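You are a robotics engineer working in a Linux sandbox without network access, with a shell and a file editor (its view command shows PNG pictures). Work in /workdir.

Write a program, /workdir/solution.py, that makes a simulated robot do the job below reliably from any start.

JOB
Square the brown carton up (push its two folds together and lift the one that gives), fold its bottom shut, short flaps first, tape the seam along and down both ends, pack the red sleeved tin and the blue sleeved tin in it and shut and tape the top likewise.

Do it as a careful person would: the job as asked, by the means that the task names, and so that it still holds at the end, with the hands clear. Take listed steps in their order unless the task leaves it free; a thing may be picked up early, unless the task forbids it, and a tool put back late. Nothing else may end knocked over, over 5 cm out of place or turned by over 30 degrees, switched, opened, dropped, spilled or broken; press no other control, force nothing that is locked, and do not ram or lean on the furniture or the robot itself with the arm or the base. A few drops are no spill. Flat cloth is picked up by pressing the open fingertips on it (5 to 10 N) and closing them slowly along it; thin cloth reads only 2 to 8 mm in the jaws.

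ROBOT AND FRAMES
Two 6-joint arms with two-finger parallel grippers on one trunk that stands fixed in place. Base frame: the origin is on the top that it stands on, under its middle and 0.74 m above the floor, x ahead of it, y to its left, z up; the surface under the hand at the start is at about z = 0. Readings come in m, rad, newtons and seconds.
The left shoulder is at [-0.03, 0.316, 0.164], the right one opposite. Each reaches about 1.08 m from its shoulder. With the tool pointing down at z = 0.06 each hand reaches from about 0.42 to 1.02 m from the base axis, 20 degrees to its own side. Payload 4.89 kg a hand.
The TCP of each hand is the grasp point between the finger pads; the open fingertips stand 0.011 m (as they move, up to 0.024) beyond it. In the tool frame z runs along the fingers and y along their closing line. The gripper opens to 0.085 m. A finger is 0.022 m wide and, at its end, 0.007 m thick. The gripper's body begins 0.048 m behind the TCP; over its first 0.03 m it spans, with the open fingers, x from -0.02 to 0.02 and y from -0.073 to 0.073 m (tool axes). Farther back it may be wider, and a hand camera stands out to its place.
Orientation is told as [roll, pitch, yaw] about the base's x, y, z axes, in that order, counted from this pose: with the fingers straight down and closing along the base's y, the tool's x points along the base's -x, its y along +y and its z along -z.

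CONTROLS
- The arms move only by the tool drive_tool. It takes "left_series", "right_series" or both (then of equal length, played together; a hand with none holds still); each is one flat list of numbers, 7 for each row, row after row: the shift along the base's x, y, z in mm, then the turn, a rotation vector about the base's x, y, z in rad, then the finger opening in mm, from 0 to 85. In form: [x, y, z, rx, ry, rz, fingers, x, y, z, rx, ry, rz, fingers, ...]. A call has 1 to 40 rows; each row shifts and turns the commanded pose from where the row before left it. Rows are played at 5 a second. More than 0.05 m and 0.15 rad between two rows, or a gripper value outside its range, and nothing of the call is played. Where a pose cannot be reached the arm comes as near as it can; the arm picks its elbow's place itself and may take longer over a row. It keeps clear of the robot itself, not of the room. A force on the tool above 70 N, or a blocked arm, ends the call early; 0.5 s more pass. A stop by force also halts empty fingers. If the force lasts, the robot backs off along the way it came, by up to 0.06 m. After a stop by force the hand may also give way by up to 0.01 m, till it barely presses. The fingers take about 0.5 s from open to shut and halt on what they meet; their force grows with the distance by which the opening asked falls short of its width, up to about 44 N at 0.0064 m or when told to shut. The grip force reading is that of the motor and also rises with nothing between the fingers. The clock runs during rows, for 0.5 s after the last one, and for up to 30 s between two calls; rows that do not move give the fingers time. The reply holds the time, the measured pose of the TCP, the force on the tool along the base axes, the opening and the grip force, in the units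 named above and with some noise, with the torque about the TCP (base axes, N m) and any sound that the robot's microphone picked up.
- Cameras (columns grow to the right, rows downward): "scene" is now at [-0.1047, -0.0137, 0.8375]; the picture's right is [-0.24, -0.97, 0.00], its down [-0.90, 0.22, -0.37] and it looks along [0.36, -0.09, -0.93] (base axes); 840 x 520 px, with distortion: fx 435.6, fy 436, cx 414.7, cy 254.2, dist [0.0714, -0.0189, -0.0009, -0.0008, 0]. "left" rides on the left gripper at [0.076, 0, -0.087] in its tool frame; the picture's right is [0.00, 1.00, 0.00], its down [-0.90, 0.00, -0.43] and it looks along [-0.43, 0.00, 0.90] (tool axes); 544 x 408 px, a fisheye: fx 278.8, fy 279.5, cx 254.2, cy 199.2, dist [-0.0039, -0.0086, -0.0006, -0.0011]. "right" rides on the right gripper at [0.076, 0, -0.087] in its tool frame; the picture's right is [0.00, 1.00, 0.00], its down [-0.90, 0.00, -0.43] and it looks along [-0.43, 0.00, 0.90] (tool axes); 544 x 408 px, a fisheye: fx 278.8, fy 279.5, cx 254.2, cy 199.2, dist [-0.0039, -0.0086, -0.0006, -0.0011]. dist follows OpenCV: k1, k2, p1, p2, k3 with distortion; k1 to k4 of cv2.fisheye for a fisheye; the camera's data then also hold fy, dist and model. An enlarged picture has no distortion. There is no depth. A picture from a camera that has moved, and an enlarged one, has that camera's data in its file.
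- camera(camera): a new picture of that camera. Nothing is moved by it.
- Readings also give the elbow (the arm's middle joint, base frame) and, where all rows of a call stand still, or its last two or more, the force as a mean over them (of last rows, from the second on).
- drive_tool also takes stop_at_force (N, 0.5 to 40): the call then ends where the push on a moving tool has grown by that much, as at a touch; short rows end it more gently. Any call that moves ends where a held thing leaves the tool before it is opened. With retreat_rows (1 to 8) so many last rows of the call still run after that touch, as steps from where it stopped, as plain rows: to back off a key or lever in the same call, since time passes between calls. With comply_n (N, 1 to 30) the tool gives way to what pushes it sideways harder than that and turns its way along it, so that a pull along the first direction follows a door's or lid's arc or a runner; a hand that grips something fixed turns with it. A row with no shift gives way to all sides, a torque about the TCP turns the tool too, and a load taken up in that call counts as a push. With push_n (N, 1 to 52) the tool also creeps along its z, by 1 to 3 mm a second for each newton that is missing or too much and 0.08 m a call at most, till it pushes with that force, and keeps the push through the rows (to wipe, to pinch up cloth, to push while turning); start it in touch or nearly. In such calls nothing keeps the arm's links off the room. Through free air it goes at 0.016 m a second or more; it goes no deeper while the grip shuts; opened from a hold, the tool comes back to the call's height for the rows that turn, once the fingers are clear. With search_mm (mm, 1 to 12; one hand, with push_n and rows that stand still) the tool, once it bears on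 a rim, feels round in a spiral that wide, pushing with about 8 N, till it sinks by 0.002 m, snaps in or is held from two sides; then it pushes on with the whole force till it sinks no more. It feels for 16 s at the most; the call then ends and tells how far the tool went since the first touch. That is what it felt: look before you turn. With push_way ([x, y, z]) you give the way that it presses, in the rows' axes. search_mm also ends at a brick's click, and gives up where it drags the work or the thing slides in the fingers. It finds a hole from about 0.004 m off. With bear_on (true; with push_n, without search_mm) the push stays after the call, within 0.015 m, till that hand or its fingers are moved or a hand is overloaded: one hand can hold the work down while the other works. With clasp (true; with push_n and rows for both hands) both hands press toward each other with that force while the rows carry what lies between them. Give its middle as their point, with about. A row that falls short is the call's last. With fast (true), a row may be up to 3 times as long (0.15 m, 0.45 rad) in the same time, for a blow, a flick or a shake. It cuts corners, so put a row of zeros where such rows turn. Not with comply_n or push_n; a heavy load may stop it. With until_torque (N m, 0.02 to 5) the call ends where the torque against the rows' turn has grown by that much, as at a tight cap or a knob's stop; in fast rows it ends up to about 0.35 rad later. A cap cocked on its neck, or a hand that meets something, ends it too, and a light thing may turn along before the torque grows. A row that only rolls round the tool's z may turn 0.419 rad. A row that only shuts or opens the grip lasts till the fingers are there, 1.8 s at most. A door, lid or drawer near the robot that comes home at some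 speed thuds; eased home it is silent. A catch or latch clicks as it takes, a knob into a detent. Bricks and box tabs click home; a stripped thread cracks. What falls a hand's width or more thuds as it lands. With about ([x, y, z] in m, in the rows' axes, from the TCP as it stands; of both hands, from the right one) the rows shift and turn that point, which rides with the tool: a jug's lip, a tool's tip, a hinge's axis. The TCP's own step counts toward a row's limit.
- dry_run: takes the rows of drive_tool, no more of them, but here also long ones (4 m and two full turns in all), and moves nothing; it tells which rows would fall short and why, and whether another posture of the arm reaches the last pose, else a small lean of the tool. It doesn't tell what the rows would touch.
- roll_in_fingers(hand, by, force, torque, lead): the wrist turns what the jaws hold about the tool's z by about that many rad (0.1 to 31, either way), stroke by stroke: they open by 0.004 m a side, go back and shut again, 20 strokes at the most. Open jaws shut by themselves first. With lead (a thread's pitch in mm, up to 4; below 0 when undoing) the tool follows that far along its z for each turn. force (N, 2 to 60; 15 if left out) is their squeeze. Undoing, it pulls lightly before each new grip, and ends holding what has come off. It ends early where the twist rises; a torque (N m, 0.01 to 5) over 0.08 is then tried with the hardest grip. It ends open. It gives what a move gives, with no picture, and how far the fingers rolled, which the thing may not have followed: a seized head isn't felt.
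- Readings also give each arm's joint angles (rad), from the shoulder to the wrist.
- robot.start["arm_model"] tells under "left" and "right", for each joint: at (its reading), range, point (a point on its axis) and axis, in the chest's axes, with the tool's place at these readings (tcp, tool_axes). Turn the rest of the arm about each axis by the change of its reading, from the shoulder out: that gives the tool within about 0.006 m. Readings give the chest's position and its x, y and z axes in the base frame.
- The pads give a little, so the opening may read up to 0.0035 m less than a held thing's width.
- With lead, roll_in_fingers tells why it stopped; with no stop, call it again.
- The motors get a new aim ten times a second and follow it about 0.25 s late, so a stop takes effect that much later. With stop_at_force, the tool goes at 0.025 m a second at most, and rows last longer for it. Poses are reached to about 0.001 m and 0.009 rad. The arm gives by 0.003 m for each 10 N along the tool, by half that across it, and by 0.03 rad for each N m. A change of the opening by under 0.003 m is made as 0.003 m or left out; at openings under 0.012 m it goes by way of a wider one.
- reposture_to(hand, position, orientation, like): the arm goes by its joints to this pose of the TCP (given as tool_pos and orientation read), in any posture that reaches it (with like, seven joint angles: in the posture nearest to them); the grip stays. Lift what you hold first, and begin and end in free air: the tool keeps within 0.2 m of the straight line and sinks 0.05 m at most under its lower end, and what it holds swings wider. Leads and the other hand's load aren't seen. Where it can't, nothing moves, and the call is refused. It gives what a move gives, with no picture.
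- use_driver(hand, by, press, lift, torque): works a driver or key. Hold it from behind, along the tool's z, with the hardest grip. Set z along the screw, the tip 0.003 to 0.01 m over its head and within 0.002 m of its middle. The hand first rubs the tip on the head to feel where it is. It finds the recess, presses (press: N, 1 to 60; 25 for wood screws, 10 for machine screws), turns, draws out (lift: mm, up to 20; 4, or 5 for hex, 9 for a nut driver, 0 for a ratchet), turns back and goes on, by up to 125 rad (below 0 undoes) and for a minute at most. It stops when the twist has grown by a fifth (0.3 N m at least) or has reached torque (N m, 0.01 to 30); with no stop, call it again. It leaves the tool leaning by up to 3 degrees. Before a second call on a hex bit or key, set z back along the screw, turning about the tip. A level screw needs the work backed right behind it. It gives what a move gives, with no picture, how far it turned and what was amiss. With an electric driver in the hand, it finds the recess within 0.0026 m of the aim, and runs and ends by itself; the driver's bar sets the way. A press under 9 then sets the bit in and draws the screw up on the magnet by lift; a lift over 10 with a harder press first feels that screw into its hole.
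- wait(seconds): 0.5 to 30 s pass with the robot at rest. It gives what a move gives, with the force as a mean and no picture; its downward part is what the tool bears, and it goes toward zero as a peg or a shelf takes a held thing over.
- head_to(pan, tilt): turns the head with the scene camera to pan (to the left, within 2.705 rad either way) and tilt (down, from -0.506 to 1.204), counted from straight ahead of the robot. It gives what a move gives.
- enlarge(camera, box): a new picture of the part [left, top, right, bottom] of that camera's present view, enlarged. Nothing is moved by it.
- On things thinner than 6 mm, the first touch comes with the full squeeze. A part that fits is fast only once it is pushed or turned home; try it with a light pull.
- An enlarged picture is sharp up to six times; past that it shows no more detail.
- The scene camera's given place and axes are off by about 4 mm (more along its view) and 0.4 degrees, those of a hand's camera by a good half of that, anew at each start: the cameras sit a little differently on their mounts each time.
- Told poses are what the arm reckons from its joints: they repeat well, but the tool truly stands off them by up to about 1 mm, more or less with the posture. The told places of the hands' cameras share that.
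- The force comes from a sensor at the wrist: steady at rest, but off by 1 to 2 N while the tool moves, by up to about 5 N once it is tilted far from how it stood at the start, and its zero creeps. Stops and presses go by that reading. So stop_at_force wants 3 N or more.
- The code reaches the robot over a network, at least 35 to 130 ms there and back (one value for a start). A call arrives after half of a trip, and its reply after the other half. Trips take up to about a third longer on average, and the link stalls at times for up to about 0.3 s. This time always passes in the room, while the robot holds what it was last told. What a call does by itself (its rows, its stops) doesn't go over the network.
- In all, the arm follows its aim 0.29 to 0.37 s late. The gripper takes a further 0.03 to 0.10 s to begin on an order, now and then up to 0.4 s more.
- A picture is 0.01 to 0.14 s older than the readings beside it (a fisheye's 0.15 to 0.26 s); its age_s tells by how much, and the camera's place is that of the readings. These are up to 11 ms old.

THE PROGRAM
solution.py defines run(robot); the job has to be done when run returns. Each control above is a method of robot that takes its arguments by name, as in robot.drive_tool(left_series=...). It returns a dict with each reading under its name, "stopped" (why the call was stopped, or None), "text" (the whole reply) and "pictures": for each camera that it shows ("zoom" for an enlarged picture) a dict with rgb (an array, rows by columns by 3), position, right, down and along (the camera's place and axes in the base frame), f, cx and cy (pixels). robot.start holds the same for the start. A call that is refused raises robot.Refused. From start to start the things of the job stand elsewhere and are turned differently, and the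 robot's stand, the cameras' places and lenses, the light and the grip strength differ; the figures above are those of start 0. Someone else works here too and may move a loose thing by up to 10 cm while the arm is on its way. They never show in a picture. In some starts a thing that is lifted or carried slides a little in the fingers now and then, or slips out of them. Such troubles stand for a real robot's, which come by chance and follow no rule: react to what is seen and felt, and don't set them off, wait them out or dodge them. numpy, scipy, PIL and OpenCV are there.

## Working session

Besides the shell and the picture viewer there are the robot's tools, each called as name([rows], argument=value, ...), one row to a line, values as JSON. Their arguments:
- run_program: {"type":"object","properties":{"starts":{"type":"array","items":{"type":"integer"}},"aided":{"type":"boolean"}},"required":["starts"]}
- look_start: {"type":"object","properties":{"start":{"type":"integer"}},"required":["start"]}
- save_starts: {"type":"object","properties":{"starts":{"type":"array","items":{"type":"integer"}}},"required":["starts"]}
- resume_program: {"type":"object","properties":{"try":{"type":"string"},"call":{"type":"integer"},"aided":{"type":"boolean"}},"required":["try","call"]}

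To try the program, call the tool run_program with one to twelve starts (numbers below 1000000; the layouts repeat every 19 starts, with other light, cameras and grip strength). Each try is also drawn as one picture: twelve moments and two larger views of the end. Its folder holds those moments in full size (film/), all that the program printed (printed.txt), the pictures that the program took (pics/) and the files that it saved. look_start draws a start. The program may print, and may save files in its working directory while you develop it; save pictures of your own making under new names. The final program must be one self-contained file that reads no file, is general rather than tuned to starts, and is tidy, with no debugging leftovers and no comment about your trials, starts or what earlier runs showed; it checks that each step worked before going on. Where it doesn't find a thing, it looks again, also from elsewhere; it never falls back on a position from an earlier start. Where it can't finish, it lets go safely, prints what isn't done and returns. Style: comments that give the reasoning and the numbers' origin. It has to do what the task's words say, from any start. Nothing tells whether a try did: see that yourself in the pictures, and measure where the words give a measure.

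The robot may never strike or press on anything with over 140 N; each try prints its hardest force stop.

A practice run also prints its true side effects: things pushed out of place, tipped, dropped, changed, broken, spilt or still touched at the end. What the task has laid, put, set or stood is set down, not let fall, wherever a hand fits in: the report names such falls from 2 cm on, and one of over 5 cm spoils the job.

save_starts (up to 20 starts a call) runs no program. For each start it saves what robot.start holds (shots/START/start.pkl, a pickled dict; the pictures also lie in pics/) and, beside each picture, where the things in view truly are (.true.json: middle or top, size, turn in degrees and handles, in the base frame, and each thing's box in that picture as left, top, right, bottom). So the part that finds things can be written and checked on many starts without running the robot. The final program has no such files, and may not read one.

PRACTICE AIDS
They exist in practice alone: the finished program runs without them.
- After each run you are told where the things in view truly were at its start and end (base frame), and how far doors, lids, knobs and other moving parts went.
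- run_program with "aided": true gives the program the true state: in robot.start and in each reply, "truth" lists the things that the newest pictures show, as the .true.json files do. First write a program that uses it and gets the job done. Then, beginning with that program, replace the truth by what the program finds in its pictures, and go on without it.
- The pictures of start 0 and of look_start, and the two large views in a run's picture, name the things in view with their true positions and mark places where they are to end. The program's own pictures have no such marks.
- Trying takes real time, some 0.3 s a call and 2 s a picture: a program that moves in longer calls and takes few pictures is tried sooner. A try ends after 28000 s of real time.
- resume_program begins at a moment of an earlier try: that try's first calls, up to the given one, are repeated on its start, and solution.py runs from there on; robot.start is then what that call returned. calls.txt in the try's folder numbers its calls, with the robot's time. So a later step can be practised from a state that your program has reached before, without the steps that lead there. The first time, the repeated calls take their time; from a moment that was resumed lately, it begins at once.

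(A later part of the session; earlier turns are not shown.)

```bash
cd /workdir; cat src/e_job.py | sed -n 1,420p
```

```text
# ------------------------------------------------------------------------------------------ plans

def tin_grip(lean, camera, at=0):
    """The tool in a tin's frame: across it and leant along it. The pads bear on its rim alone, so they reach well below that."""
    return pose([at, 0, 2 * TIN[2] - 0.01], leaning(X, lean, camera * X))


def gun_grip(lean, camera, at):
    """The tool in the gun's frame: across the handle, leant towards the nose."""
    return pose([at, HANDLE_LINE, 0.032], leaning(X, lean, camera * X))


# The gun's handle lies too near the right arm's base for an upright hand, so that hand leans over the
# roll, the farther back the more it leans. For taping the left hand comes from behind the handle.
TAPING_GRIP = gun_grip(-44, 1, -0.05)
GUN_GRIPS = [gun_grip(lean, camera, at) for lean, at in ((22, -0.054), (30, -0.058), (12, -0.05), (0, -0.045), (40, -0.07), (-22, -0.05))
             for camera in (1, -1)] + [TAPING_GRIP]
GUN_SPOTS = np.array([on_table(*spot) for spot in product(sweep(0.13, 0.43, 0.015), sweep(-0.52, -0.16, 0.015), range(100, 320, 10))])
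PACKING_GRIPS = [tin_grip(10 * end, end, -0.015 * end) for end in (1, -1)]   # one grip, from either end
TIN_GRIPS = [tin_grip(lean, camera, 0.025 * lean / 45) for lean in (0, 15, -15, 30, -30, 45, -45) for camera in (1, -1)]
HIGH_GRIPS = [raised(grip, 0.014) for grip in TIN_GRIPS]   # for a tin that has fallen among other things
JAWS = {"gun": 0.05, **{name: OPEN for name in TINS}}   # the opening with which the hand comes
APPROACH = 0.08   # a grip is lined up from this far back, where the hand's camera sees the thing whole

LEG = 0.05        # how far the tape goes down each end wall, as the leaflet draws it
START_TILT, END_TILT, CUT_TILT = 5, 50, 36


def lined_up(tool, grip):
    """The tool before a grip. For taping the hand is at the end of its reach and leant far, so it comes straight down."""
    return raised(tool, APPROACH) if is_near(grip, TAPING_GRIP, 0.02, 15) else drawn_back(tool, APPROACH)


def reaching(place, grip):
    """The tool lined up before a grip, at it, and lifted."""
    return [lined_up(place @ grip, grip), place @ grip, raised(place @ grip, 0.05)]


def gun_pose(along, height, tilt):
    """In the box's ground frame, the gun with its roller's middle there, its handle tilted ahead of upright."""
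    nose, roll_side = -Z * cos(tilt) - X * sin(tilt), Z * sin(tilt) - X * cos(tilt)
    return placed(ROLLER, np.array([along, 0, height]), np.column_stack([nose, roll_side, np.cross(nose, roll_side)]))


def taping_outline(box, grip):
    """The tool's main poses in taping: five while a hand holds ahead of it, then five with that hand behind."""
    top = box.top()
    wall, over = OUTER[0] + ROLLER_RADIUS, top + ROLLER_RADIUS
    return [box.ground() @ gun_pose(*where) @ grip for where in (
        (-wall - 0.03, top - LEG, START_TILT), (-wall, top - LEG, START_TILT), (-wall, top - 0.03, START_TILT),
        (-wall, over, START_TILT), (-0.07, over, START_TILT + 5), (0.06, over, 40), (wall, over, END_TILT),
        (wall, top - LEG, END_TILT), (wall, top - LEG, CUT_TILT), (wall + 0.03, top - LEG, CUT_TILT))]


def fold_edge(flat, lean, side, along, height):
    """A half open hand beside a fold, touching it with the fingertips' inner edges only.

    Flat finger faces would pinch both layers of card and lock the fold.
    """
    rotation = leaning(side * X, lean, side * X)
    return flat @ touching(np.array([along, 0, height]), rotation, 0.05, -side * X)


def fixed_fold_hand(flat, gap, height=0.004, lean=10):
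    return fold_edge(flat, lean, -1, FIXED_FOLD - gap, height)


def giving_fold_hand(flat, angle, gap, lift):
    """The hand at the fold that gives, when the narrow wall under it stands at this angle."""
    return fold_edge(flat, 15, 1, INNER[0] + 2 * INNER[1] * cos(angle) + gap, CARD + 2 * INNER[1] * sin(angle) + lift)


def lying_box(flat):
    return Box(flat @ pose(0 * Z, turn(X, -90)))


def flap_hand(ground, hinge, outward, rotation, angle, radius=0.055):
    """Shut fingertips on the outside of a flap that is folded in by this angle."""
    push = -outward * cos(angle) - Z * sin(angle)
    point = hinge + (Z * cos(angle) - outward * sin(angle)) * radius - push * CARD
    return ground @ touching(point, rotation, SHUT, push)


def corner_grips(*ends):
    """In a long flap's frame, pinches on its corners, leant so far that the gripper's links stay beyond the box's end."""
    return [pose([end * (INNER[0] - 0.012), CARD / 2, 0.05], leaning(end * X, lean, camera * X))
            for end, lean, camera in product(ends, (62, 55, 70), (1, -1))]


def least_room(*moves):
    return min(move.room for move in moves)


def is_at(place, site):
    """Near enough for the moves that were planned for a site to have room still."""
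    return is_near(place, site, 0.008, 3.5)


def shift_to(box, axis, goal):
    """The shift over the table (x, y, yaw) that lines a box's own axis up with that of a pose."""
    return np.array([*(goal - box.frame)[:2, 3], wrapped(heading(goal[:3, :3] @ axis) - heading(box.frame[:3, :3] @ axis), 180)])


def half_way(box, site):
    return pose((site - box.frame)[:3, 3] / 2) @ box.frame


def upside_down(site, shut=()):
    return Box(site @ pose(0 * Z, turn(X, 180)), shut)


def swept(*moves):
    """All balls of the arms and of what they move, along these moves."""
    return np.vstack([part.reshape(-1, 4) for move in moves for part in (move.balls, move.moved)])


def clear_of(reserved, name, places):
    """For each place, how far a loose thing there is from the reserved balls, which have 1 cm to spare."""
    return (map_value(map_of(reserved), apply(places, BALLS[name][:, :3])) - BALLS[name][:, 3]).min(-1) + 0.01


class Planner:
    """Chooses places on the table and the hands' moves. Nothing here moves the robot."""

    def __init__(self, cell):
        self.cell = cell
        self.left, self.right = cell.arms

    @contextmanager
    def supposing(self, without=(), **blocks):
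        """For a while, reckon with these blocks too, and without those named."""
        kept = self.cell.blocks
        self.cell.blocks = {name: part for name, part in {**kept, **blocks}.items() if name not in without}
        try:
            yield
        finally:
            self.cell.blocks = kept

    def floor_room(self, frames, balls, skip=()):
        """For each pose, the least room of these balls, laid out from it."""
        return self.cell.room_at(laid_out(frames, balls), skip).min(-1)

    def moving(self, move, frames, balls, name):
        """Count the room of the thing that a move takes through these poses toward the move's room."""
        room = self.floor_room(frames, balls, [name])
        move.moved, move.room = laid_out(frames, balls), min(move.room, room[np.argmax(room > 0):].min())   # it may start in touch
        if move.room <= 0 or room.min() < min(room[0] - 0.003, 0):
            raise Trouble(f"no room to move the {name}")

    @staticmethod
    def best(candidates, moves_of, what, count=25):
        """The first candidate whose moves have room enough, else the roomiest of the first so many; and its moves."""
        found = []
        for candidate in candidates[:count]:
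            with suppress(Trouble):
                found.append((candidate, moves_of(candidate)))
                if least_room(*found[-1][1]) > ENOUGH:
                    break
        if not found:
            raise Trouble(f"no room {what}")
        return max(found, key=lambda result: least_room(*result[1]))

    # ---- places

    def carrying(self, arms, name, place, grips, spots):
        """The move that takes a loose thing to one of the spots by one of the grips, earlier ones by preference."""
        return self.cell.choose_arm(arms, [Move(reaching(place, grip) + reaching(spot, grip), (spot, grip)) for spot in spots for grip in grips], JAWS[name], name)

    def handling(self, arm, name, spots, grip):
        """For each spot, an arm's room to take a loose thing from there, or to set it down."""
        poses = np.array(spots)[:, None] @ reaching(np.eye(4), grip)
        room = arm.solve(poses)[1].all(1) * 1.0
        for part, load in (poses[:, 2:], load_of(name, grip)), (poses[:, :2], NO_LOAD):
            room[room > 0] = np.minimum(room[room > 0], self.cell.rate(arm, list(map(Move, part[room > 0])), JAWS[name], load, name))
        return room

    def parking(self, name, spots, grips, reserved):
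        """Those spots for a loose thing from which the left hand can take it, the best first, and their rooms.

        The thing had better be clear of the `reserved` balls, though the arms may find other moves.
        """
        room = self.floor_room(spots, BALLS[name], [name])
        spots, room = spots[room > 0.008], room[room > 0.008]
        clear = clear_of(reserved, name, spots)
        merit = np.minimum(room, PLENTY) + np.minimum(clear, PLENTY) - np.linspace(0, 0.006, len(spots))
        order = np.argsort(-merit)[:5000]
        handy = np.max([self.handling(self.left, name, spots[order], grip) for grip in grips], 0)
        ranks = [k for k in np.argsort(-merit[order] - 2 * np.minimum(handy, PLENTY)) if handy[k] > 0.004]
        return spots[order][ranks], np.minimum(handy, np.minimum(room, clear)[order])[ranks]

    def tin_spots(self, name, place, site, reserved):
        """Where a tin can wait until it is packed; none if it can stay."""
        spots = [on_table(*spot) for spot in product(sweep(-0.04, 0.56, 0.012), sweep(-0.2, 0.35, 0.012), (0, 45, 90, 135))]
        spots.sort(key=lambda spot: norm(spot[:3, 3] - place[:3, 3]))
        with self.supposing(without=["carton"], box=Box(site, (-1,)).solid()):
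            if any(self.parking(name, place[None], PACKING_GRIPS, reserved)[1] > ENOUGH):
                return []
            spots = self.parking(name, np.array(spots), PACKING_GRIPS, reserved)[0]
        if not len(spots):
            raise Trouble(f"no free spot for the {name}")
        return [spot @ on_table(0, 0, yaw) for spot in spots[:12] for yaw in (0, 180)]

    def handing_over(self, place, home, arm, reserved):
        """An arm's move that lays the gun where the left hand can take it for taping, and the right one to take it home."""
        spots, rooms = self.parking("gun", GUN_SPOTS, [TAPING_GRIP], reserved)
        spots, rooms = spots[rooms > 0][:120], rooms[rooms > 0][:120]
        there, back = ([Move(reaching(end, grip) + reaching(spot, grip), (spot, grip)) for spot in spots for grip in GUN_GRIPS] for end in (place, home))
        rooms = np.minimum(rooms, self.cell.rate(self.right, back, JAWS["gun"], work="gun").reshape(-1, len(GUN_GRIPS)).max(1))
        rooms = np.minimum(np.repeat(rooms, len(GUN_GRIPS)), self.cell.rate(arm, there, JAWS["gun"], work="gun"))
        if not (rooms > 0).any():
            raise Trouble("no spot to pass the gun from hand to hand")
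        move = there[self.cell.merit(rooms).argmax()]
        move.room, move.moved = rooms[there.index(move)], laid_out(move.way[0], GUN_BALLS)
        return move

    def fetching(self, place, home, reserved):
        """The same by either arm, and if it can be to a spot clear of the reserved balls, where the gun may stay."""
        ways = list(product((self.right, self.left), (reserved, NO_LOAD)))
        return self.best(ways, lambda way: [self.handing_over(place, home, *way)], "to fetch the gun")[1][0]

    def taping_site(self, gun):
        """Where the box is to stand, and all moves made there.

        The seam has to lie about diagonal, so that the left arm has the gun at its own side.
        """
        sites = np.array([on_table(*site) for site in product(sweep(0.26, 0.365, 0.015), sweep(-0.2, 0.01, 0.015), (45, 35, 55))])
        free = self.floor_room(sites, footprint(-0.125, 0.125, OUTER[1]))
        sites, free = sites[free > 0.01], free[free > 0.01]
        moves = [Move(taping_outline(upside_down(site), TAPING_GRIP) + taping_outline(Box(site, (-1,)), TAPING_GRIP)) for site in sites]
        with self.supposing(without=["gun"]):
            room = np.minimum(self.cell.rate(self.left, moves, HANDLE_WIDTH, load_of("gun", TAPING_GRIP)), free)
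        cost = [0.03 * norm((table_place(site) - [0.29, 0, 45]) * [1, 0.7, 0.003]) for site in sites]
        order = np.argsort(cost - np.minimum(room, PLENTY))

        def moves_of(site):
            with self.supposing(box=upside_down(site).roofed()):
                return [*self.closing(upside_down(site)), *self.closing(Box(site, (-1,))), self.handing_over(gun, gun, self.right, NO_LOAD)]

        return self.best(sites[order[room[order] > 0]], moves_of, "to tape the box", 50)

    def turning_site(self, site):
        """Where the box is to be turned over and which way round, and the moves from the taping site and back."""
        places = [on_table(*place) for place in product(sweep(0.21, 0.33, 0.03), sweep(-0.2, 0.04, 0.04), (25, 5))]
        places = sorted(np.array(places)[self.floor_room(places, footprint(-0.14, 0.14, OUTER[1])) > 0.015], key=lambda place: apart(place, site)[0])

        def moves_of(candidate):
            place, sense = candidate
            first = self.rolling(upside_down(place, (-1,)), Y, sense, place)
            second = self.rolling(Box(first[0].way, (-1,)), Y, sense, place)
            return [*first, *second, *self.rolling(upside_down(site, (-1,)), Y, 0, place), self.steering(Box(second[0].way, (-1,)), site)]

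        return self.best(list(product([site, *places], (1, -1))), moves_of, "to turn the box over", 150)

    def squaring_sites(self):
        sites = [on_table(*site) for site in product(sweep(0.18, 0.33, 0.015), sweep(-0.24, 0.14, 0.02), (-90, -83, -76, -68, -60, -100))]
        return np.array(sites)[self.floor_room(sites, CARTON_POINTS, ["mounts"]) > 0.005]

    def squaring_site(self, flat, taping_site, others=()):
        """Whether the flat carton is to stay or lie at another site, how far it is to slide as it opens, and the moves up to the taping site."""
        candidates = list(product([flat, *others], (0, 0.04, -0.04, 0.08, -0.08, -0.12)))
        pairs = [self.squaring(*candidate) for candidate in candidates]
        with self.supposing(carton=[(np.array([giving.way for _, giving in pairs]), UPPER_WALL)]):
            room = np.min([self.cell.rate(arm, moves, 0.05, work="carton") for arm, moves in zip(self.cell.arms, zip(*pairs))], 0)
        ends = np.array([site @ pose(X * slide) for site, slide in candidates])
        leaning_over = footprint(FIXED_FOLD - CLUTTER_HEIGHT, INNER[0], FLAT_HALF_WIDTH)   # what it covers when it is folded past square
        room = np.min([room, self.floor_room(ends, leaning_over, ["mounts", "carton"]),
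                       self.floor_room([site for site, _ in candidates], CARTON_POINTS, ["mounts", "carton"]) + 0.003], 0)
        # Best of all it stays where it is, and ends near the taping site.
        cost = [0.3 * norm(end[:3, 3] - taping_site[:3, 3]) + 0.1 * abs(slide) + 0.04 * (site is not flat)
                + 0.1 * norm(site[:3, 3] - flat[:3, 3]) for end, (site, slide) in zip(ends, candidates)]
        order = np.argsort(cost - 6 * np.minimum(room, PLENTY))

        def moves_of(k):
            box = lying_box(ends[k])
            with self.supposing(without=["carton"]):
                fixed, giving = self.together(*pairs[k])
                rolls = self.rolling(box, X, -1, half_way(box, taping_site))
                fixed.moved = laid_out([blend(flat, candidates[k][0], share) for share in (0.5, 1)] + [ends[k]], CARTON_POINTS)
                return [fixed, giving, *rolls, self.steering(Box(rolls[0].way), taping_site)]

        chosen, moves = self.best(order[room[order] > 0], moves_of, "to square the carton", 100)
        return candidates[chosen], moves

    # ---- moves

    def closing(self, box):
        """All moves that pack the standing box, if it has a bottom, and shut its upper end."""
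        moves = [*self.taping(box), *self.short_folding(box), *self.long_folding(box)]
        return moves + [self.packing(box, corner) for corner in (1, -1) if box.shut]

    @staticmethod
    def squaring(flat, slide, first=2):
        """The outlines of both hands' moves in squaring from this angle on, the carton sliding lengthwise between them."""
        slid = flat @ pose(X * slide)
        stations = [(flat, max(first, angle)) for angle in (0, 0, 48, 58)] + [(slid, max(first, angle)) for angle in (65, 90, 105, 135)]
        fixed = [fixed_fold_hand(flat, 0.012, 0.06), fixed_fold_hand(flat, 0.012), *[fixed_fold_hand(frame, 0) for frame, _ in stations[2:5]],
                 *[fixed_fold_hand(slid, gap, height, 25) for gap, height in ((0.003, 0.0095), (0.05, 0.06), (0.05, 0.15))]]
        giving = [giving_fold_hand(flat, first, 0.012, 0.05), giving_fold_hand(flat, first, 0.012, 0),
                  *[giving_fold_hand(frame, angle, 0, 0) for frame, angle in stations[2:]]]
        return Move(fixed), Move(giving, [frame @ pose(2 * INNER[1] * (X * cos(angle) + Z * sin(angle))) for frame, angle in stations])

    def together(self, fixed, giving):
        """Rate the two moves of squaring. The upper wall rises to the height of the arms' shoulders."""
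        with self.supposing(without=["box"], carton=[(np.array(giving.way), UPPER_WALL)]):
            self.cell.choose(self.right, [giving], 0.05, work="carton")   # the left hand leaves when the walls are upright
            return self.cell.choose(self.left, [fixed], 0.05, work="carton", beside=giving.balls[:6]), giving

    @staticmethod
    def floor_way(place, goal, room_at):
        """Corners (x, y, yaw) of a way over the table; room_at gives the room at each of a list of poses."""
        start, end = table_place(place), table_place(goal)
        end[2] = start[2] + wrapped(end[2] - start[2])
        return find_path(lambda places: room_at([on_table(*place) for place in places])[:, None], start, end, np.array([0.05, 0.05, 15]), 0.012)

    def sliding(self, arm, place, grip, goal):
        """A hand's poses that slide the gun over the table; none if things are in the way."""
        def room_at(places):
            arm_room = self.cell.rate(arm, [Move([place @ grip]) for place in places], HANDLE_WIDTH, work="gun")
            return np.minimum(arm_room, self.floor_room(places, GUN_BALLS, ["gun"]))

        with suppress(Trouble):
            corners = self.floor_way(place, goal, room_at)
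            return [on_table(*place) @ grip for a, b in zip(corners, corners[1:]) for place in np.linspace(a, b, 9)[1:]]

    def dragging(self, flat, site):
        """One hand's move that slides the flat carton under two fingertips."""
        corners, way = self.floor_way(flat, site, lambda places: self.floor_room(places, CARTON_POINTS, ["carton", "mounts"])), [flat]
        for a, b in zip(corners, corners[1:]):
            # The fingertips turn it only while it also slides, by 0.4 m a radian; in a tight turn they go round in circles.
            circles = max(0, int(np.ceil((0.4 * np.radians(abs(b - a)[2]) - norm((b - a)[:2])) / (2 * np.pi * 0.01))))
            for share in np.linspace(0, 1, max(5, 6 * circles)):
                angle = 360 * circles * share
                way.append(on_table(*a + (b - a) * share + 0.01 * (circles > 0) * (X * cos(angle) + Y * sin(angle))))
        way.append(site)

        holds = [touching(np.array([at, 0, 0.011]), leaning(X, lean, camera * X), OPEN, -Z)
                 for at in (0.04, 0, 0.09) for lean in (0, -15, 15, -30, 30) for camera in (1, -1)]
        return self.drawing("carton", way, holds, OPEN)

    def freeing(self, name, place, grips):
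        """One hand's move that slides a cornered thing under its shut fingertips to where one of the grips has room."""
        steps = [(far * cos(angle), far * sin(angle), 0) for far in (0.05, 0.08, 0.12, 0.18) for angle in range(0, 360, 30)]
        top = np.array([*BLOCKS[name][0][0][:2], LOOSE_HEIGHT])   # of the gun, that is its roll's hub
        holds = [touching(top, turn(Z, yaw) @ leaning(X, lean, camera * X), SHUT, -Z)
                 for lean in (15, 30, 45) for yaw in range(0, 360, 45) for camera in (1, -1)]

        def moves_of(goal):
            way = [blend(place, goal, share) for share in sweep(0, 1, 0.125)]
            taking, move = self.carrying(self.cell.arms, name, goal, grips, [goal]), self.drawing(name, way, holds, SHUT)
            self.moving(move, way, BALLS[name], name)
            return move, taking

        goals = shifted(place, np.array(steps))
        return self.best(goals[self.floor_room(goals, BALLS[name], [name]) > 0.005], moves_of, f"to get at the {name}", 48)[1][0]

    def drawing(self, name, way, holds, opening):
        """The move that presses on a thing by one of the holds and takes it along a way."""
        moves = [Move([raised(way[0] @ hold, 0.06), *[place @ hold for place in way], raised(way[-1] @ hold, 0.06)], way[-1]) for hold in holds]
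        return self.cell.choose_arm(self.cell.arms, moves, opening, name)

    def rolling(self, box, axis, sense, goal):
        """Both hands' moves that roll the clasped box a quarter turn about its own x or y axis.

        One hand's two fingertips turn it, the other's shut tips are the pivot. `sense` is 1, -1, or 0
        for no roll; meanwhile that axis goes over the table to line up with that of the pose `goal`.
        """
        # A box that is only shifted can be taken higher up, by steeper hands.
        middle, cones = (box.frame[:3, 3], (56, 48, 64)) if sense else (box.frame[:3, 3] + Z * 0.025, (64, 72, 78))
        half, about = OUTER @ axis, box.frame[:3, :3] @ axis
        leftward = about * np.sign(about[1])
        # The box is lifted, turned and set down. It may lag behind the hand, so it never sinks while it turns.
        shares = np.array([0, *sweep(0, 1, 1 / 12), 1])
        unrolled = shifted(box.frame, shares[:, None] * shift_to(box, axis, goal))
        frames = np.array([frame @ pose(0 * Z, turn(axis, 90 * sense * share)) for frame, share in zip(unrolled, shares)])
        frames[:, 2, 3] -= [box.lowest(frame) for frame in frames]
        frames[1:-1, 2, 3] = np.maximum.accumulate(frames[1:-1, 2, 3]) + 0.012
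        unrolled[:, 2, 3] = frames[:, 2, 3]

        def clasping(outward, cone, swing, opening):
            rotation = axes(-outward * cos(cone) - turn(leftward, swing) @ Z * sin(cone), outward)
            tool = touching(middle + outward * (half - 0.002), rotation, opening, -outward)   # 2 mm each make 5 N
            steps = (frames if opening else unrolled) @ inverse(box.frame)
            near, far = ([raised(step @ pose(outward * gap) @ tool, lift) for step in steps[[0, -1]]] for gap, lift in ((0.02, 0), (0.04, 0.02)))
            return Move([far[0], near[0], *steps @ tool, near[1], far[1]], frames[-1])

        pairs = []
        for turner in self.cell.arms:
            choices = []
            for arm, outward in ((self.left, leftward), (self.right, -leftward)):
                if arm is turner:   # it swings through a quarter turn, so it starts 45 degrees back
                    opening, swings = 0.06, np.array([0, 15, -15, 30, -30]) - 45 * sense * np.sign(about[1])
                else:
                    opening, swings = SHUT, (0, 25, -25, 50, -50)
                choices += [[clasping(outward, cone, swing, opening) for cone in cones for swing in swings], opening]
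            with self.supposing(box=carried(box.solid(), frames[np.pad(range(len(frames)), 2, "edge")] @ inverse(box.frame))), suppress(Trouble):
                pairs.append(self.cell.choose_pair(*choices, "box"))
        if not pairs:
            raise Trouble("the arms have no room to roll the box")
        pair = pairs[self.cell.merit(np.array([least_room(*pair) for pair in pairs])).argmax()]
        self.moving(pair[0], frames, box.points(), "box")
        return pair

    def steering(self, box, site):
        """One hand's move that slides the standing box to a site, holding it by an upper long flap."""
        ground, grips, folded = box.ground(), [], max(box.folded[2:]) > 20
        way, opening = [blend(ground, site, share) for share in sweep(0, 1, 0.25)], 0.03 if folded else 0.04
        rim = [pose([0, CARD / 2, FLAP - 0.012], leaning(X, lean, camera * X)) for lean in (0, 15, -15, 30, -30) for camera in (1, -1)]
        for crease, angle in map(box.long_flap, (1, -1)):
            grips += [inverse(ground) @ crease @ pose(0 * Z, turn(X, angle)) @ grip for grip in (corner_grips(1, -1) if folded else rim)]

        def moves_of(arm):
            moves = [Move([drawn_back(ground @ grip, 0.06), *[place @ grip for place in way], drawn_back(site @ grip, 0.06)]) for grip in grips]
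            return [self.cell.choose(arm, moves, opening, work="box")]

        with self.supposing(box=carried(box.blocks(), [ground, *way, site] @ inverse(ground))):
            move, = self.best(self.cell.arms, moves_of, "to take the box by a flap")[1]
        self.moving(move, way, footprint(-OUTER[0], OUTER[0], OUTER[1]), "box")
        return move

    def spreading(self, box):
```

```bash
cd /workdir; cat src/e_job.py | sed -n 420,800p
```

```text
    def spreading(self, box):
        """Both hands' moves that bend a long flap outward each, from inside."""
        def moves(outward):
            found = []
            for lean, aside, camera in product((20, 10, 30), (0, 15, -15), (outward, -outward)):
                rotation = turn(Y, aside) @ leaning(outward, lean, camera)
                inside, out = (box.ground() @ touching(outward * far + Z * (box.top() + 0.05), rotation, SHUT, outward) for far in (0.05, 0.096))
                found.append(Move([raised(inside, 0.06), inside, out, inside, raised(inside, 0.06)]))
            return found

        with self.supposing(box=box.walls()):
            return self.cell.choose_pair(moves(Y), SHUT, moves(-Y), SHUT, "box")

    def short_folding(self, box):
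        """Both hands' moves that fold a short flap each, so that their pushes cancel."""
        ground, top = box.ground(), box.top()

        def moves(outward):
            hinge, found = outward * INNER[0] + Z * (top - 2 * CARD), []
            for lean, aside, camera in product((20, 10, 30), (0, 10, -10), (1, -1)):
                rotation = turn(X, aside) @ leaning(outward, lean, camera * outward)
                poses = [flap_hand(ground, hinge, outward, rotation, angle) for angle in (-20, *sweep(0, 120, 10), 90, 50)]
                found.append(Move([raised(poses[0], 0.05), *poses, raised(poses[-1], 0.06)]))
            return found

        with self.supposing(box=box.body(*[([0, side * INNER[1], top], [INNER[0], CARD, FLAP]) for side in (1, -1)])):
            return self.cell.choose_pair(moves(X), SHUT, moves(-X), SHUT, "box")

    def long_folding(self, box):
        """The moves that turn one long flap by its corner, hold the short ones down meanwhile, and shut each long one."""
        ground, top = box.ground(), box.top()

        def shutting(outward):
            hinge, found = outward * INNER[1] + Z * (top - CARD), []
            for lean, aside, camera in product((35, 25, 45), (0, 20, -20), (outward, -outward, X, -X)):
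                rotation = turn(Y, aside) @ leaning(outward, lean, camera)
                poses = [flap_hand(ground, hinge, outward, rotation, angle) for angle in (-20, *sweep(-5, 93, 10), 60, 30)]
                found.append(Move([pose(ground[:3, :3] @ outward * 0.03 + Z * 0.03) @ poses[0], *poses, raised(poses[-1], 0.06)]))
            return found

        (crease, folded), pinches = box.long_flap(1), []
        for grip in corner_grips(1):
            poses = [crease @ pose(0 * Z, turn(X, angle)) @ grip for angle in (*np.linspace(folded, 48, 7), 32, 18)]
            pinches.append(Move([drawn_back(poses[0], 0.06), *poses, drawn_back(poses[-1], 0.06)]))
        holds = [ground @ touching(np.array([0, -0.03, top - 2 * CARD]), leaning(-Y, lean, camera * Y), OPEN, -Z)
                 for lean, camera in product((0, 5), (-1, 1))]
        with self.supposing(box=box.body(*[([0, side * INNER[1], top], [INNER[0], CARD, FLAP]) for side in (1, -1)])):
            pinch, hold = self.cell.choose_pair(pinches, 0.03, [Move([raised(hold, 0.11), hold]) for hold in holds], OPEN, "box")
        with self.supposing(box=box.body()):
            right = self.cell.choose(self.right, shutting(-Y), SHUT, work="box", beside=pinch.balls[-4:])
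            return pinch, hold, right, self.cell.choose(self.left, shutting(Y), SHUT, work="box", beside=right.balls[-4:])

    def taping(self, box, grip=TAPING_GRIP):
        """The outline of the left hand's move with the gun, and the right hand's holds ahead of it and behind it."""
        def holds(places, yaws):
            """The open hand across the seam, a fingertip on each long flap."""
            tools = [box.ground() @ touching(np.array([at, 0, box.top()]), turn(Z, yaw) @ leaning(X, lean, camera * X), 0.065, -Z)
                     for at, yaw, lean, camera in product(places, yaws, (40, 25, 55, 10), (1, -1))]
            return [Move([raised(tool, 0.07), tool]) for tool in tools]

        with self.supposing(without=["gun"], box=box.body()):
            taper = self.cell.choose(self.left, [Move(taping_outline(box, grip))], HANDLE_WIDTH, load_of("gun", grip), "box")
            ahead = self.cell.choose(self.right, holds((0.05, 0.07, 0.03), (-20, -35, 0, -50)), 0.065, work="box", beside=taper.balls[:5])
            behind = self.cell.choose(self.right, holds((-0.075, -0.06), (180, 165, 195, 150, 210)), 0.065, work="box", beside=taper.balls[5:])
        return taper, ahead, behind

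    def peeking(self, box):
        """A move of the left hand to where its camera sees the box's far end wall."""
        moves = [Move([box.ground() @ pose([out, 0, box.top() + up], leaning(X, lean, camera * X))])
                 for out, up, lean, camera in product((0.19, 0.16), (0.04, 0.08), (45, 30, 15), (1, -1))]
        return self.cell.choose(self.left, moves, self.left.opening)

    def packing(self, box, corner):
        """The left hand's move that lays a tin lengthwise in one of two opposite corners, and then pushes it to the wall.

        The knuckles have only 7 mm to either side in the box (14 mm with shut fingers), so the hand goes
        in along its middle and then swings about them. Two fingers do not fit beside two tins, so the
        tins lie staggered and are held near their outer ends.
        """
        ground = box.ground() @ on_table(0, 0, 90 + 90 * corner)
        tool, rim = pose(Z * 2 * CARD) @ PACKING_GRIPS[0], box.top() - CARD + FLAP
        knuckles = drawn_back(tool, 0.095)[:3, 3]
        poses = [ground @ pose([-out, aside, height]) @ placed(knuckles, knuckles, turn(X, swing)) @ tool for out, aside, swing, height in (
            (0.02, 0, 0, rim + 0.03), (0.02, 0, 0, 0.074), (0.035, 0.003, 11, 0.062), (0.035, 0.003, 11, 0.003),
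            (0.02, -0.007, -12, 0.074), (0.02, -0.007, -12, 0.014), (0.02, 0.001, 5, 0.014))]
        with self.supposing(box=box.walls()):
            return self.cell.choose(self.left, [Move(poses)], 2 * TIN[1], work="box")


# -------------------------------------------------------------------------------------------- job

TRIES = 6   # for each action of a step


class Job:
    """The steps of the job, and where the things are believed to be."""

    def __init__(self, robot):
        self.cell = Cell(robot)
        self.eyes, self.plan = Eyes(self.cell), Planner(self.cell)
        self.left, self.right = self.cell.arms
        self.places = {}       # of the things that lie on the table
        self.parked = {}       # where the tins are out of the way
        self.held = {}         # for a hand's side: the name of what it holds, its grip, and where that lay
        self.packed = set()
        self.box = None        # once the carton has been opened
        self.shapes = []       # what else may have become of the box since it was last seen
        self.squaring_site = self.rolling_site = self.taping_site = self.turning_site = self.sense = None
        self.reserved = {}     # for each loose thing, the balls of the planned moves that it had better be clear of
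        self.homes = {}        # where each lay when it was first taken
        self.shoved = False
        self.flaps_clear = {}  # for each end of the box, where that is known better than by sight

    # ---- keeping track

    def set_place(self, name, place):
        self.places[name] = place
        self.cell.blocks[name] = blocks_of(name, place)

    def forget(self, name):
        self.places.pop(name, None)
        self.cell.blocks.pop(name, None)

    def set_box(self, box, *shapes):
        self.box, self.shapes = box, list(shapes)
        self.cell.blocks["box"] = box.blocks() if box else []

    @staticmethod
    def holds(arm, name):
        return WIDTHS[name][0] < arm.width < WIDTHS[name][1]

    def home(self, name):
        return self.homes.get(name, self.places[name])

    def missing(self):
        return [name for name in BALLS if name not in self.places and name not in self.packed]

    def look_around(self):
        """Take the arms out of the way and see where everything is now."""
        if set(self.missing()) & set(TINS) and self.box and self.box.upper_end == 1:
            self.cell.travel(self.left, self.plan.packing(self.box, 1).poses[0], OPEN)
            self.packed |= self.eyes.tins_in(self.box, self.left)
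        picture = self.eyes.look()
        if self.box and "carton" in self.places:   # has it opened?
            box, score = find_box(picture, [self.box, *self.shapes], self.cell.clutter)
            if score > BOX_FOUND + 0.05 and box.angle > 15:
                self.forget("carton")
            self.set_box(None if "carton" in self.places else box)
        lost = self.missing()
        for name in sorted(self.places, key=lambda name: name != "gun"):
            place, score = find_again(picture, name, self.places)
            if score > FOUND:   # else it is hidden, and a hand's camera will check before it is taken
                self.set_place(name, self.eyes.flat_carton(place) if name == "carton" else place)
            elif name == "carton":
                lost.append(name)
        if self.box:
            self.look_at_box(picture)
        for name, place in self.eyes.find_things(lost, self.places)[0].items() if lost else ():
            self.set_place(name, place)

    def look_at_box(self, picture):
        box, close_up = self.eyes.box(picture, [self.box, *self.shapes])
        self.set_box(box)
        if box.flat_ends != box.shut and shows_tape(close_up, box, -1, 0):
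            with suppress(Trouble):   # without room for a look at the far wall, the rest has to do
                self.cell.begin(self.plan.peeking(box))
                if not shows_tape(self.eyes.hand_picture(self.left), box, 1):
                    return
            self.set_box(Box(box.frame, box.flat_ends))

    def notice_move(self):
        """Look past the arms whether the carton has been moved. If so, note where it seems to be."""
        picture = self.eyes.glance()
        if self.box:
            box, score = find_box(picture, [self.box, *self.shapes], self.cell.clutter, BOX_PLAIN)
            if score > BOX_FOUND + 0.05 and not is_near(box.frame, self.box.frame, 0.016, 7):
                self.set_box(box, self.box, *self.shapes)
                return True
        else:
            place, score = find_again(picture, "carton", self.places)
            if score > FOUND and not is_near(place, self.places["carton"], 0.012, 4):
                self.set_place("carton", place)
                return True

    def check_in_place(self):
        """Someone may have moved the carton while the arms were on their way."""
        self.eyes.check("carton", self.box.frame if self.box else self.places["carton"], self.notice_move)

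    def let_go(self):
        """After a mishap: free the hands, and set down what one of them still holds."""
        cell = self.cell
        for arm in cell.arms:
            arm.aim = arm.tool
            if arm.side not in self.held or not self.holds(arm, self.held[arm.side][0]):
                self.open(arm, min(arm.width + 0.016, OPEN))
        self.notice_move()
        cell.withdraw()
        for arm in [arm for arm in cell.arms if arm.side in self.held]:
            name, grip, origin = self.held[arm.side]
            spots = shifted(origin, np.array(sorted(product(sweep(-0.12, 0.12, 0.02), sweep(-0.12, 0.12, 0.02), [0]), key=np.linalg.norm)))
            room = np.minimum(self.plan.floor_room(spots, BALLS[name]), self.plan.handling(arm, name, spots, grip))
            self.put(arm, spots[np.minimum(room, 0.004).argmax()])

    # ---- loose things

    def pick(self, arm, name, grips):
        """Grip a loose thing by the best of the grips."""
        cell, place = self.cell, self.places[name]
        move = cell.choose(arm, [Move(reaching(place, grip), grip) for grip in grips], JAWS[name], work=name)
        cell.begin(move)
        self.forget(name)   # it has to be searched for unless it shows here
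        self.set_place(name, self.eyes.loose_thing(name, {**self.places, name: place}, arm))
        if not is_near(self.places[name], place, 0.02, 12):
            raise Trouble(f"the {name} is not where it was")
        above, tool, _ = reaching(self.places[name], move.way)
        cell.drive({arm: [above, blend(above, tool, 0.4)]})
        cell.drive({arm: [tool]}, 0.006, guard=12)
        cell.grip(arm, SHUT)
        if not self.holds(arm, name):
            raise Trouble(f"the fingers missed the {name}")
        self.homes.setdefault(name, self.places[name])
        return move.way

    def lift(self, arm, name, grip):
        self.held[arm.side], arm.load = (name, grip, self.places[name]), load_of(name, grip)
        self.forget(name)
        self.cell.drive({arm: [raised(arm.aim, 0.05)]}, 0.015)

    def open(self, arm, opening):
        self.held.pop(arm.side, None)
        arm.load = NO_LOAD
        self.cell.grip(arm, opening)

    def leave(self, arm, name, place, grip):
        """Let go of a thing that is on the table, and take the hand off it."""
        self.open(arm, JAWS[name] if name == "gun" else arm.width + 0.016)
        self.set_place(name, place)
        self.cell.drive({arm: [lined_up(arm.aim, grip)]}, 0.025)

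    def put(self, arm, place):
        """Set a held thing down on the table."""
        name, grip, _ = self.held[arm.side]
        self.cell.travel(arm, raised(place @ grip, 0.05))
        self.cell.lower(arm, place @ grip, 15, 0.035)
        self.leave(arm, name, place, grip)

    def is_parked(self, name):
        return name in self.packed or name in self.parked and is_near(self.places[name], self.parked[name], 0.012, 10)

    def park_tins(self):
        """Move each tin that is in the way, or that the left hand cannot take as it has to for packing."""
        for name in sorted([name for name in TINS if not self.is_parked(name)], key=lambda name: -self.places[name][0, 3]):
            spots = self.plan.tin_spots(name, self.places[name], self.taping_site, self.reserved[name])
            if spots and not self.move_tin(name, spots):
                return self.drag(name, self.plan.freeing(name, self.places[name], TIN_GRIPS))
            self.parked[name] = self.places[name]

    def move_tin(self, name, spots):
        """Carry a tin to one of the spots, if a hand has room to grip it."""
        for grips in TIN_GRIPS, HIGH_GRIPS:
            try:
                move = self.plan.carrying(self.cell.arms, name, self.places[name], grips, spots)
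            except Trouble:
                continue
            spot, grip = move.way
            self.lift(move.arm, name, self.pick(move.arm, name, [grip]))
            self.put(move.arm, spot)
            return True

    def move_gun(self, move):
        """Take the gun to a spot, sliding it if there is a way: lifted flat, it pivots in a weak grip."""
        arm, (spot, grip) = move.arm, move.way
        self.pick(arm, "gun", [grip])
        way = self.plan.sliding(arm, self.places["gun"], grip, spot)
        if way:
            self.cell.drive({arm: way}, 0.015, 0.08)
            self.leave(arm, "gun", spot, grip)
        else:
            self.lift(arm, "gun", grip)
            self.put(arm, spot)

    def gun_is_at_hand(self):
        return self.plan.handling(self.left, "gun", [self.places["gun"]], TAPING_GRIP)[0] > 0.002

    def gun_is_home(self):
        return is_near(self.places["gun"], self.home("gun"), 0.03, 18)

    def gun_is_aside(self):
        return self.gun_is_home() or clear_of(self.reserved["gun"], "gun", self.places["gun"]) > 0

    def fetch_gun(self):
        """Lay the gun where the left hand can take it for taping; if it has fallen into a corner, draw it out first."""
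        try:
            move = self.plan.fetching(self.places["gun"], self.home("gun"), self.reserved["gun"])
        except Trouble:
            return self.drag("gun", self.plan.freeing("gun", self.places["gun"], GUN_GRIPS))
        self.move_gun(move)

    def return_gun(self):
        """Lay the gun back, as near to where it lay as an arm has room; by way of a handier spot if need be."""
        steps = sorted(product((0, 0.015, -0.015), (0, 0.015, -0.015), (0, 10, -10)), key=np.count_nonzero)
        try:
            move = self.plan.carrying(self.cell.arms, "gun", self.places["gun"], GUN_GRIPS, shifted(self.home("gun"), np.array(steps)))
        except Trouble:
            return self.fetch_gun()
        self.move_gun(move)

    # ---- making room

    def survey(self):
        for name, place in self.eyes.survey().items():
            self.set_place(name, place)

    def choose_sites(self):
        """Decide where each step is done. The tins are left out of that: they will make way."""
        plan, gun, flat = self.plan, self.places["gun"], self.places["carton"]
        with plan.supposing(without=["carton", *TINS]):
            self.taping_site, taping = plan.taping_site(gun)
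            (self.turning_site, self.sense), turning = plan.turning_site(self.taping_site)
            (self.squaring_site, slide), squaring = plan.squaring_site(flat, self.taping_site, plan.squaring_sites())
            if least_room(*squaring) < ENOUGH:   # search more finely round there
                nearby = shifted(self.squaring_site, np.array(list(product(sweep(-0.012, 0.012, 0.006), sweep(-0.012, 0.012, 0.006), sweep(-4, 4, 2)))))
                (self.squaring_site, slide), squaring = plan.squaring_site(flat, self.taping_site, nearby)
            self.rolling_site = lying_box(self.squaring_site @ pose(X * slide))
            self.reserved["gun"] = swept(*taping[:-1], *turning)
            with plan.supposing(box=upside_down(self.taping_site).roofed()):
                fetching = plan.fetching(gun, gun, self.reserved["gun"])
        self.reserved.update(dict.fromkeys(TINS, swept(*taping[:-1], *turning, *squaring, fetching)))

    @staticmethod
    def will_do(place, site, moves_of):
        """Whether a place has room for the moves that are to be made there; at the site itself any room has to do."""
        with suppress(Trouble):
            return least_room(*moves_of()) > (0 if is_at(place, site) else 0.006)

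    def carton_is_placed(self):
        flat = self.places.get("carton")
        return self.box or self.will_do(flat, self.squaring_site, lambda: self.plan.squaring_site(flat, self.taping_site)[1])

    def drag_carton(self):
        self.drag("carton", self.plan.dragging(self.places["carton"], self.squaring_site))

    def drag(self, name, move):
        """Press the fingertips on a thing and draw it over the table; rubber holds better on it than wood does."""
        cell, arm, poses = self.cell, move.arm, move.poses
        cell.begin(move)
        self.check_in_place()
        unloaded = arm.force
        cell.lower(arm, raised(poses[1], 0.002), 12)
        cell.press(arm, -Z, 18, 0.0003, unloaded)
        sunk = arm.aim[2, 3] - poses[1][2, 3]
        self.set_place(name, move.way)
        cell.drive({arm: [raised(tool, sunk) for tool in poses[1:-1]]}, 0.012, 0.05, settle=True)
        cell.drive({arm: poses[-1:]}, 0.02)

    def box_is_placed(self, moves_of):
        ground = self.box.ground()
        return is_near(ground, self.taping_site, 0.025, 10) and self.will_do(ground, self.taping_site, lambda: moves_of(self.box))

    def steer(self):
        """Slide the standing box to the taping site, or half way there if no hand has room for all of it."""
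        cell, box, goal = self.cell, self.box, self.taping_site
        if box.upper_end in box.flat_ends:   # no flap stands up to take it by
            return self.clasp(self.plan.rolling(box, Y, 0, goal))
        try:
            move = self.plan.steering(box, goal)
        except Trouble:
            goal = blend(box.ground(), goal, 0.5)
            move = self.plan.steering(box, goal)
        cell.begin(move)
        self.check_in_place()
        self.pinch(move)
        self.set_box(box.but(frame=goal @ inverse(box.ground()) @ box.frame), box)
        cell.play([move], 2, -1, 0.01, 0.06)
        cell.grip(move.arm, 0.02)
        cell.play([move], -1, None, 0.02)

    def pinch(self, move):
        """Go to a move's second pose and grip a flap there; in two steps, so that the box is not jerked."""
        self.cell.play([move], 1, 2, 0.008, guard=6)
        self.cell.grip(move.arm, 0.012)
```

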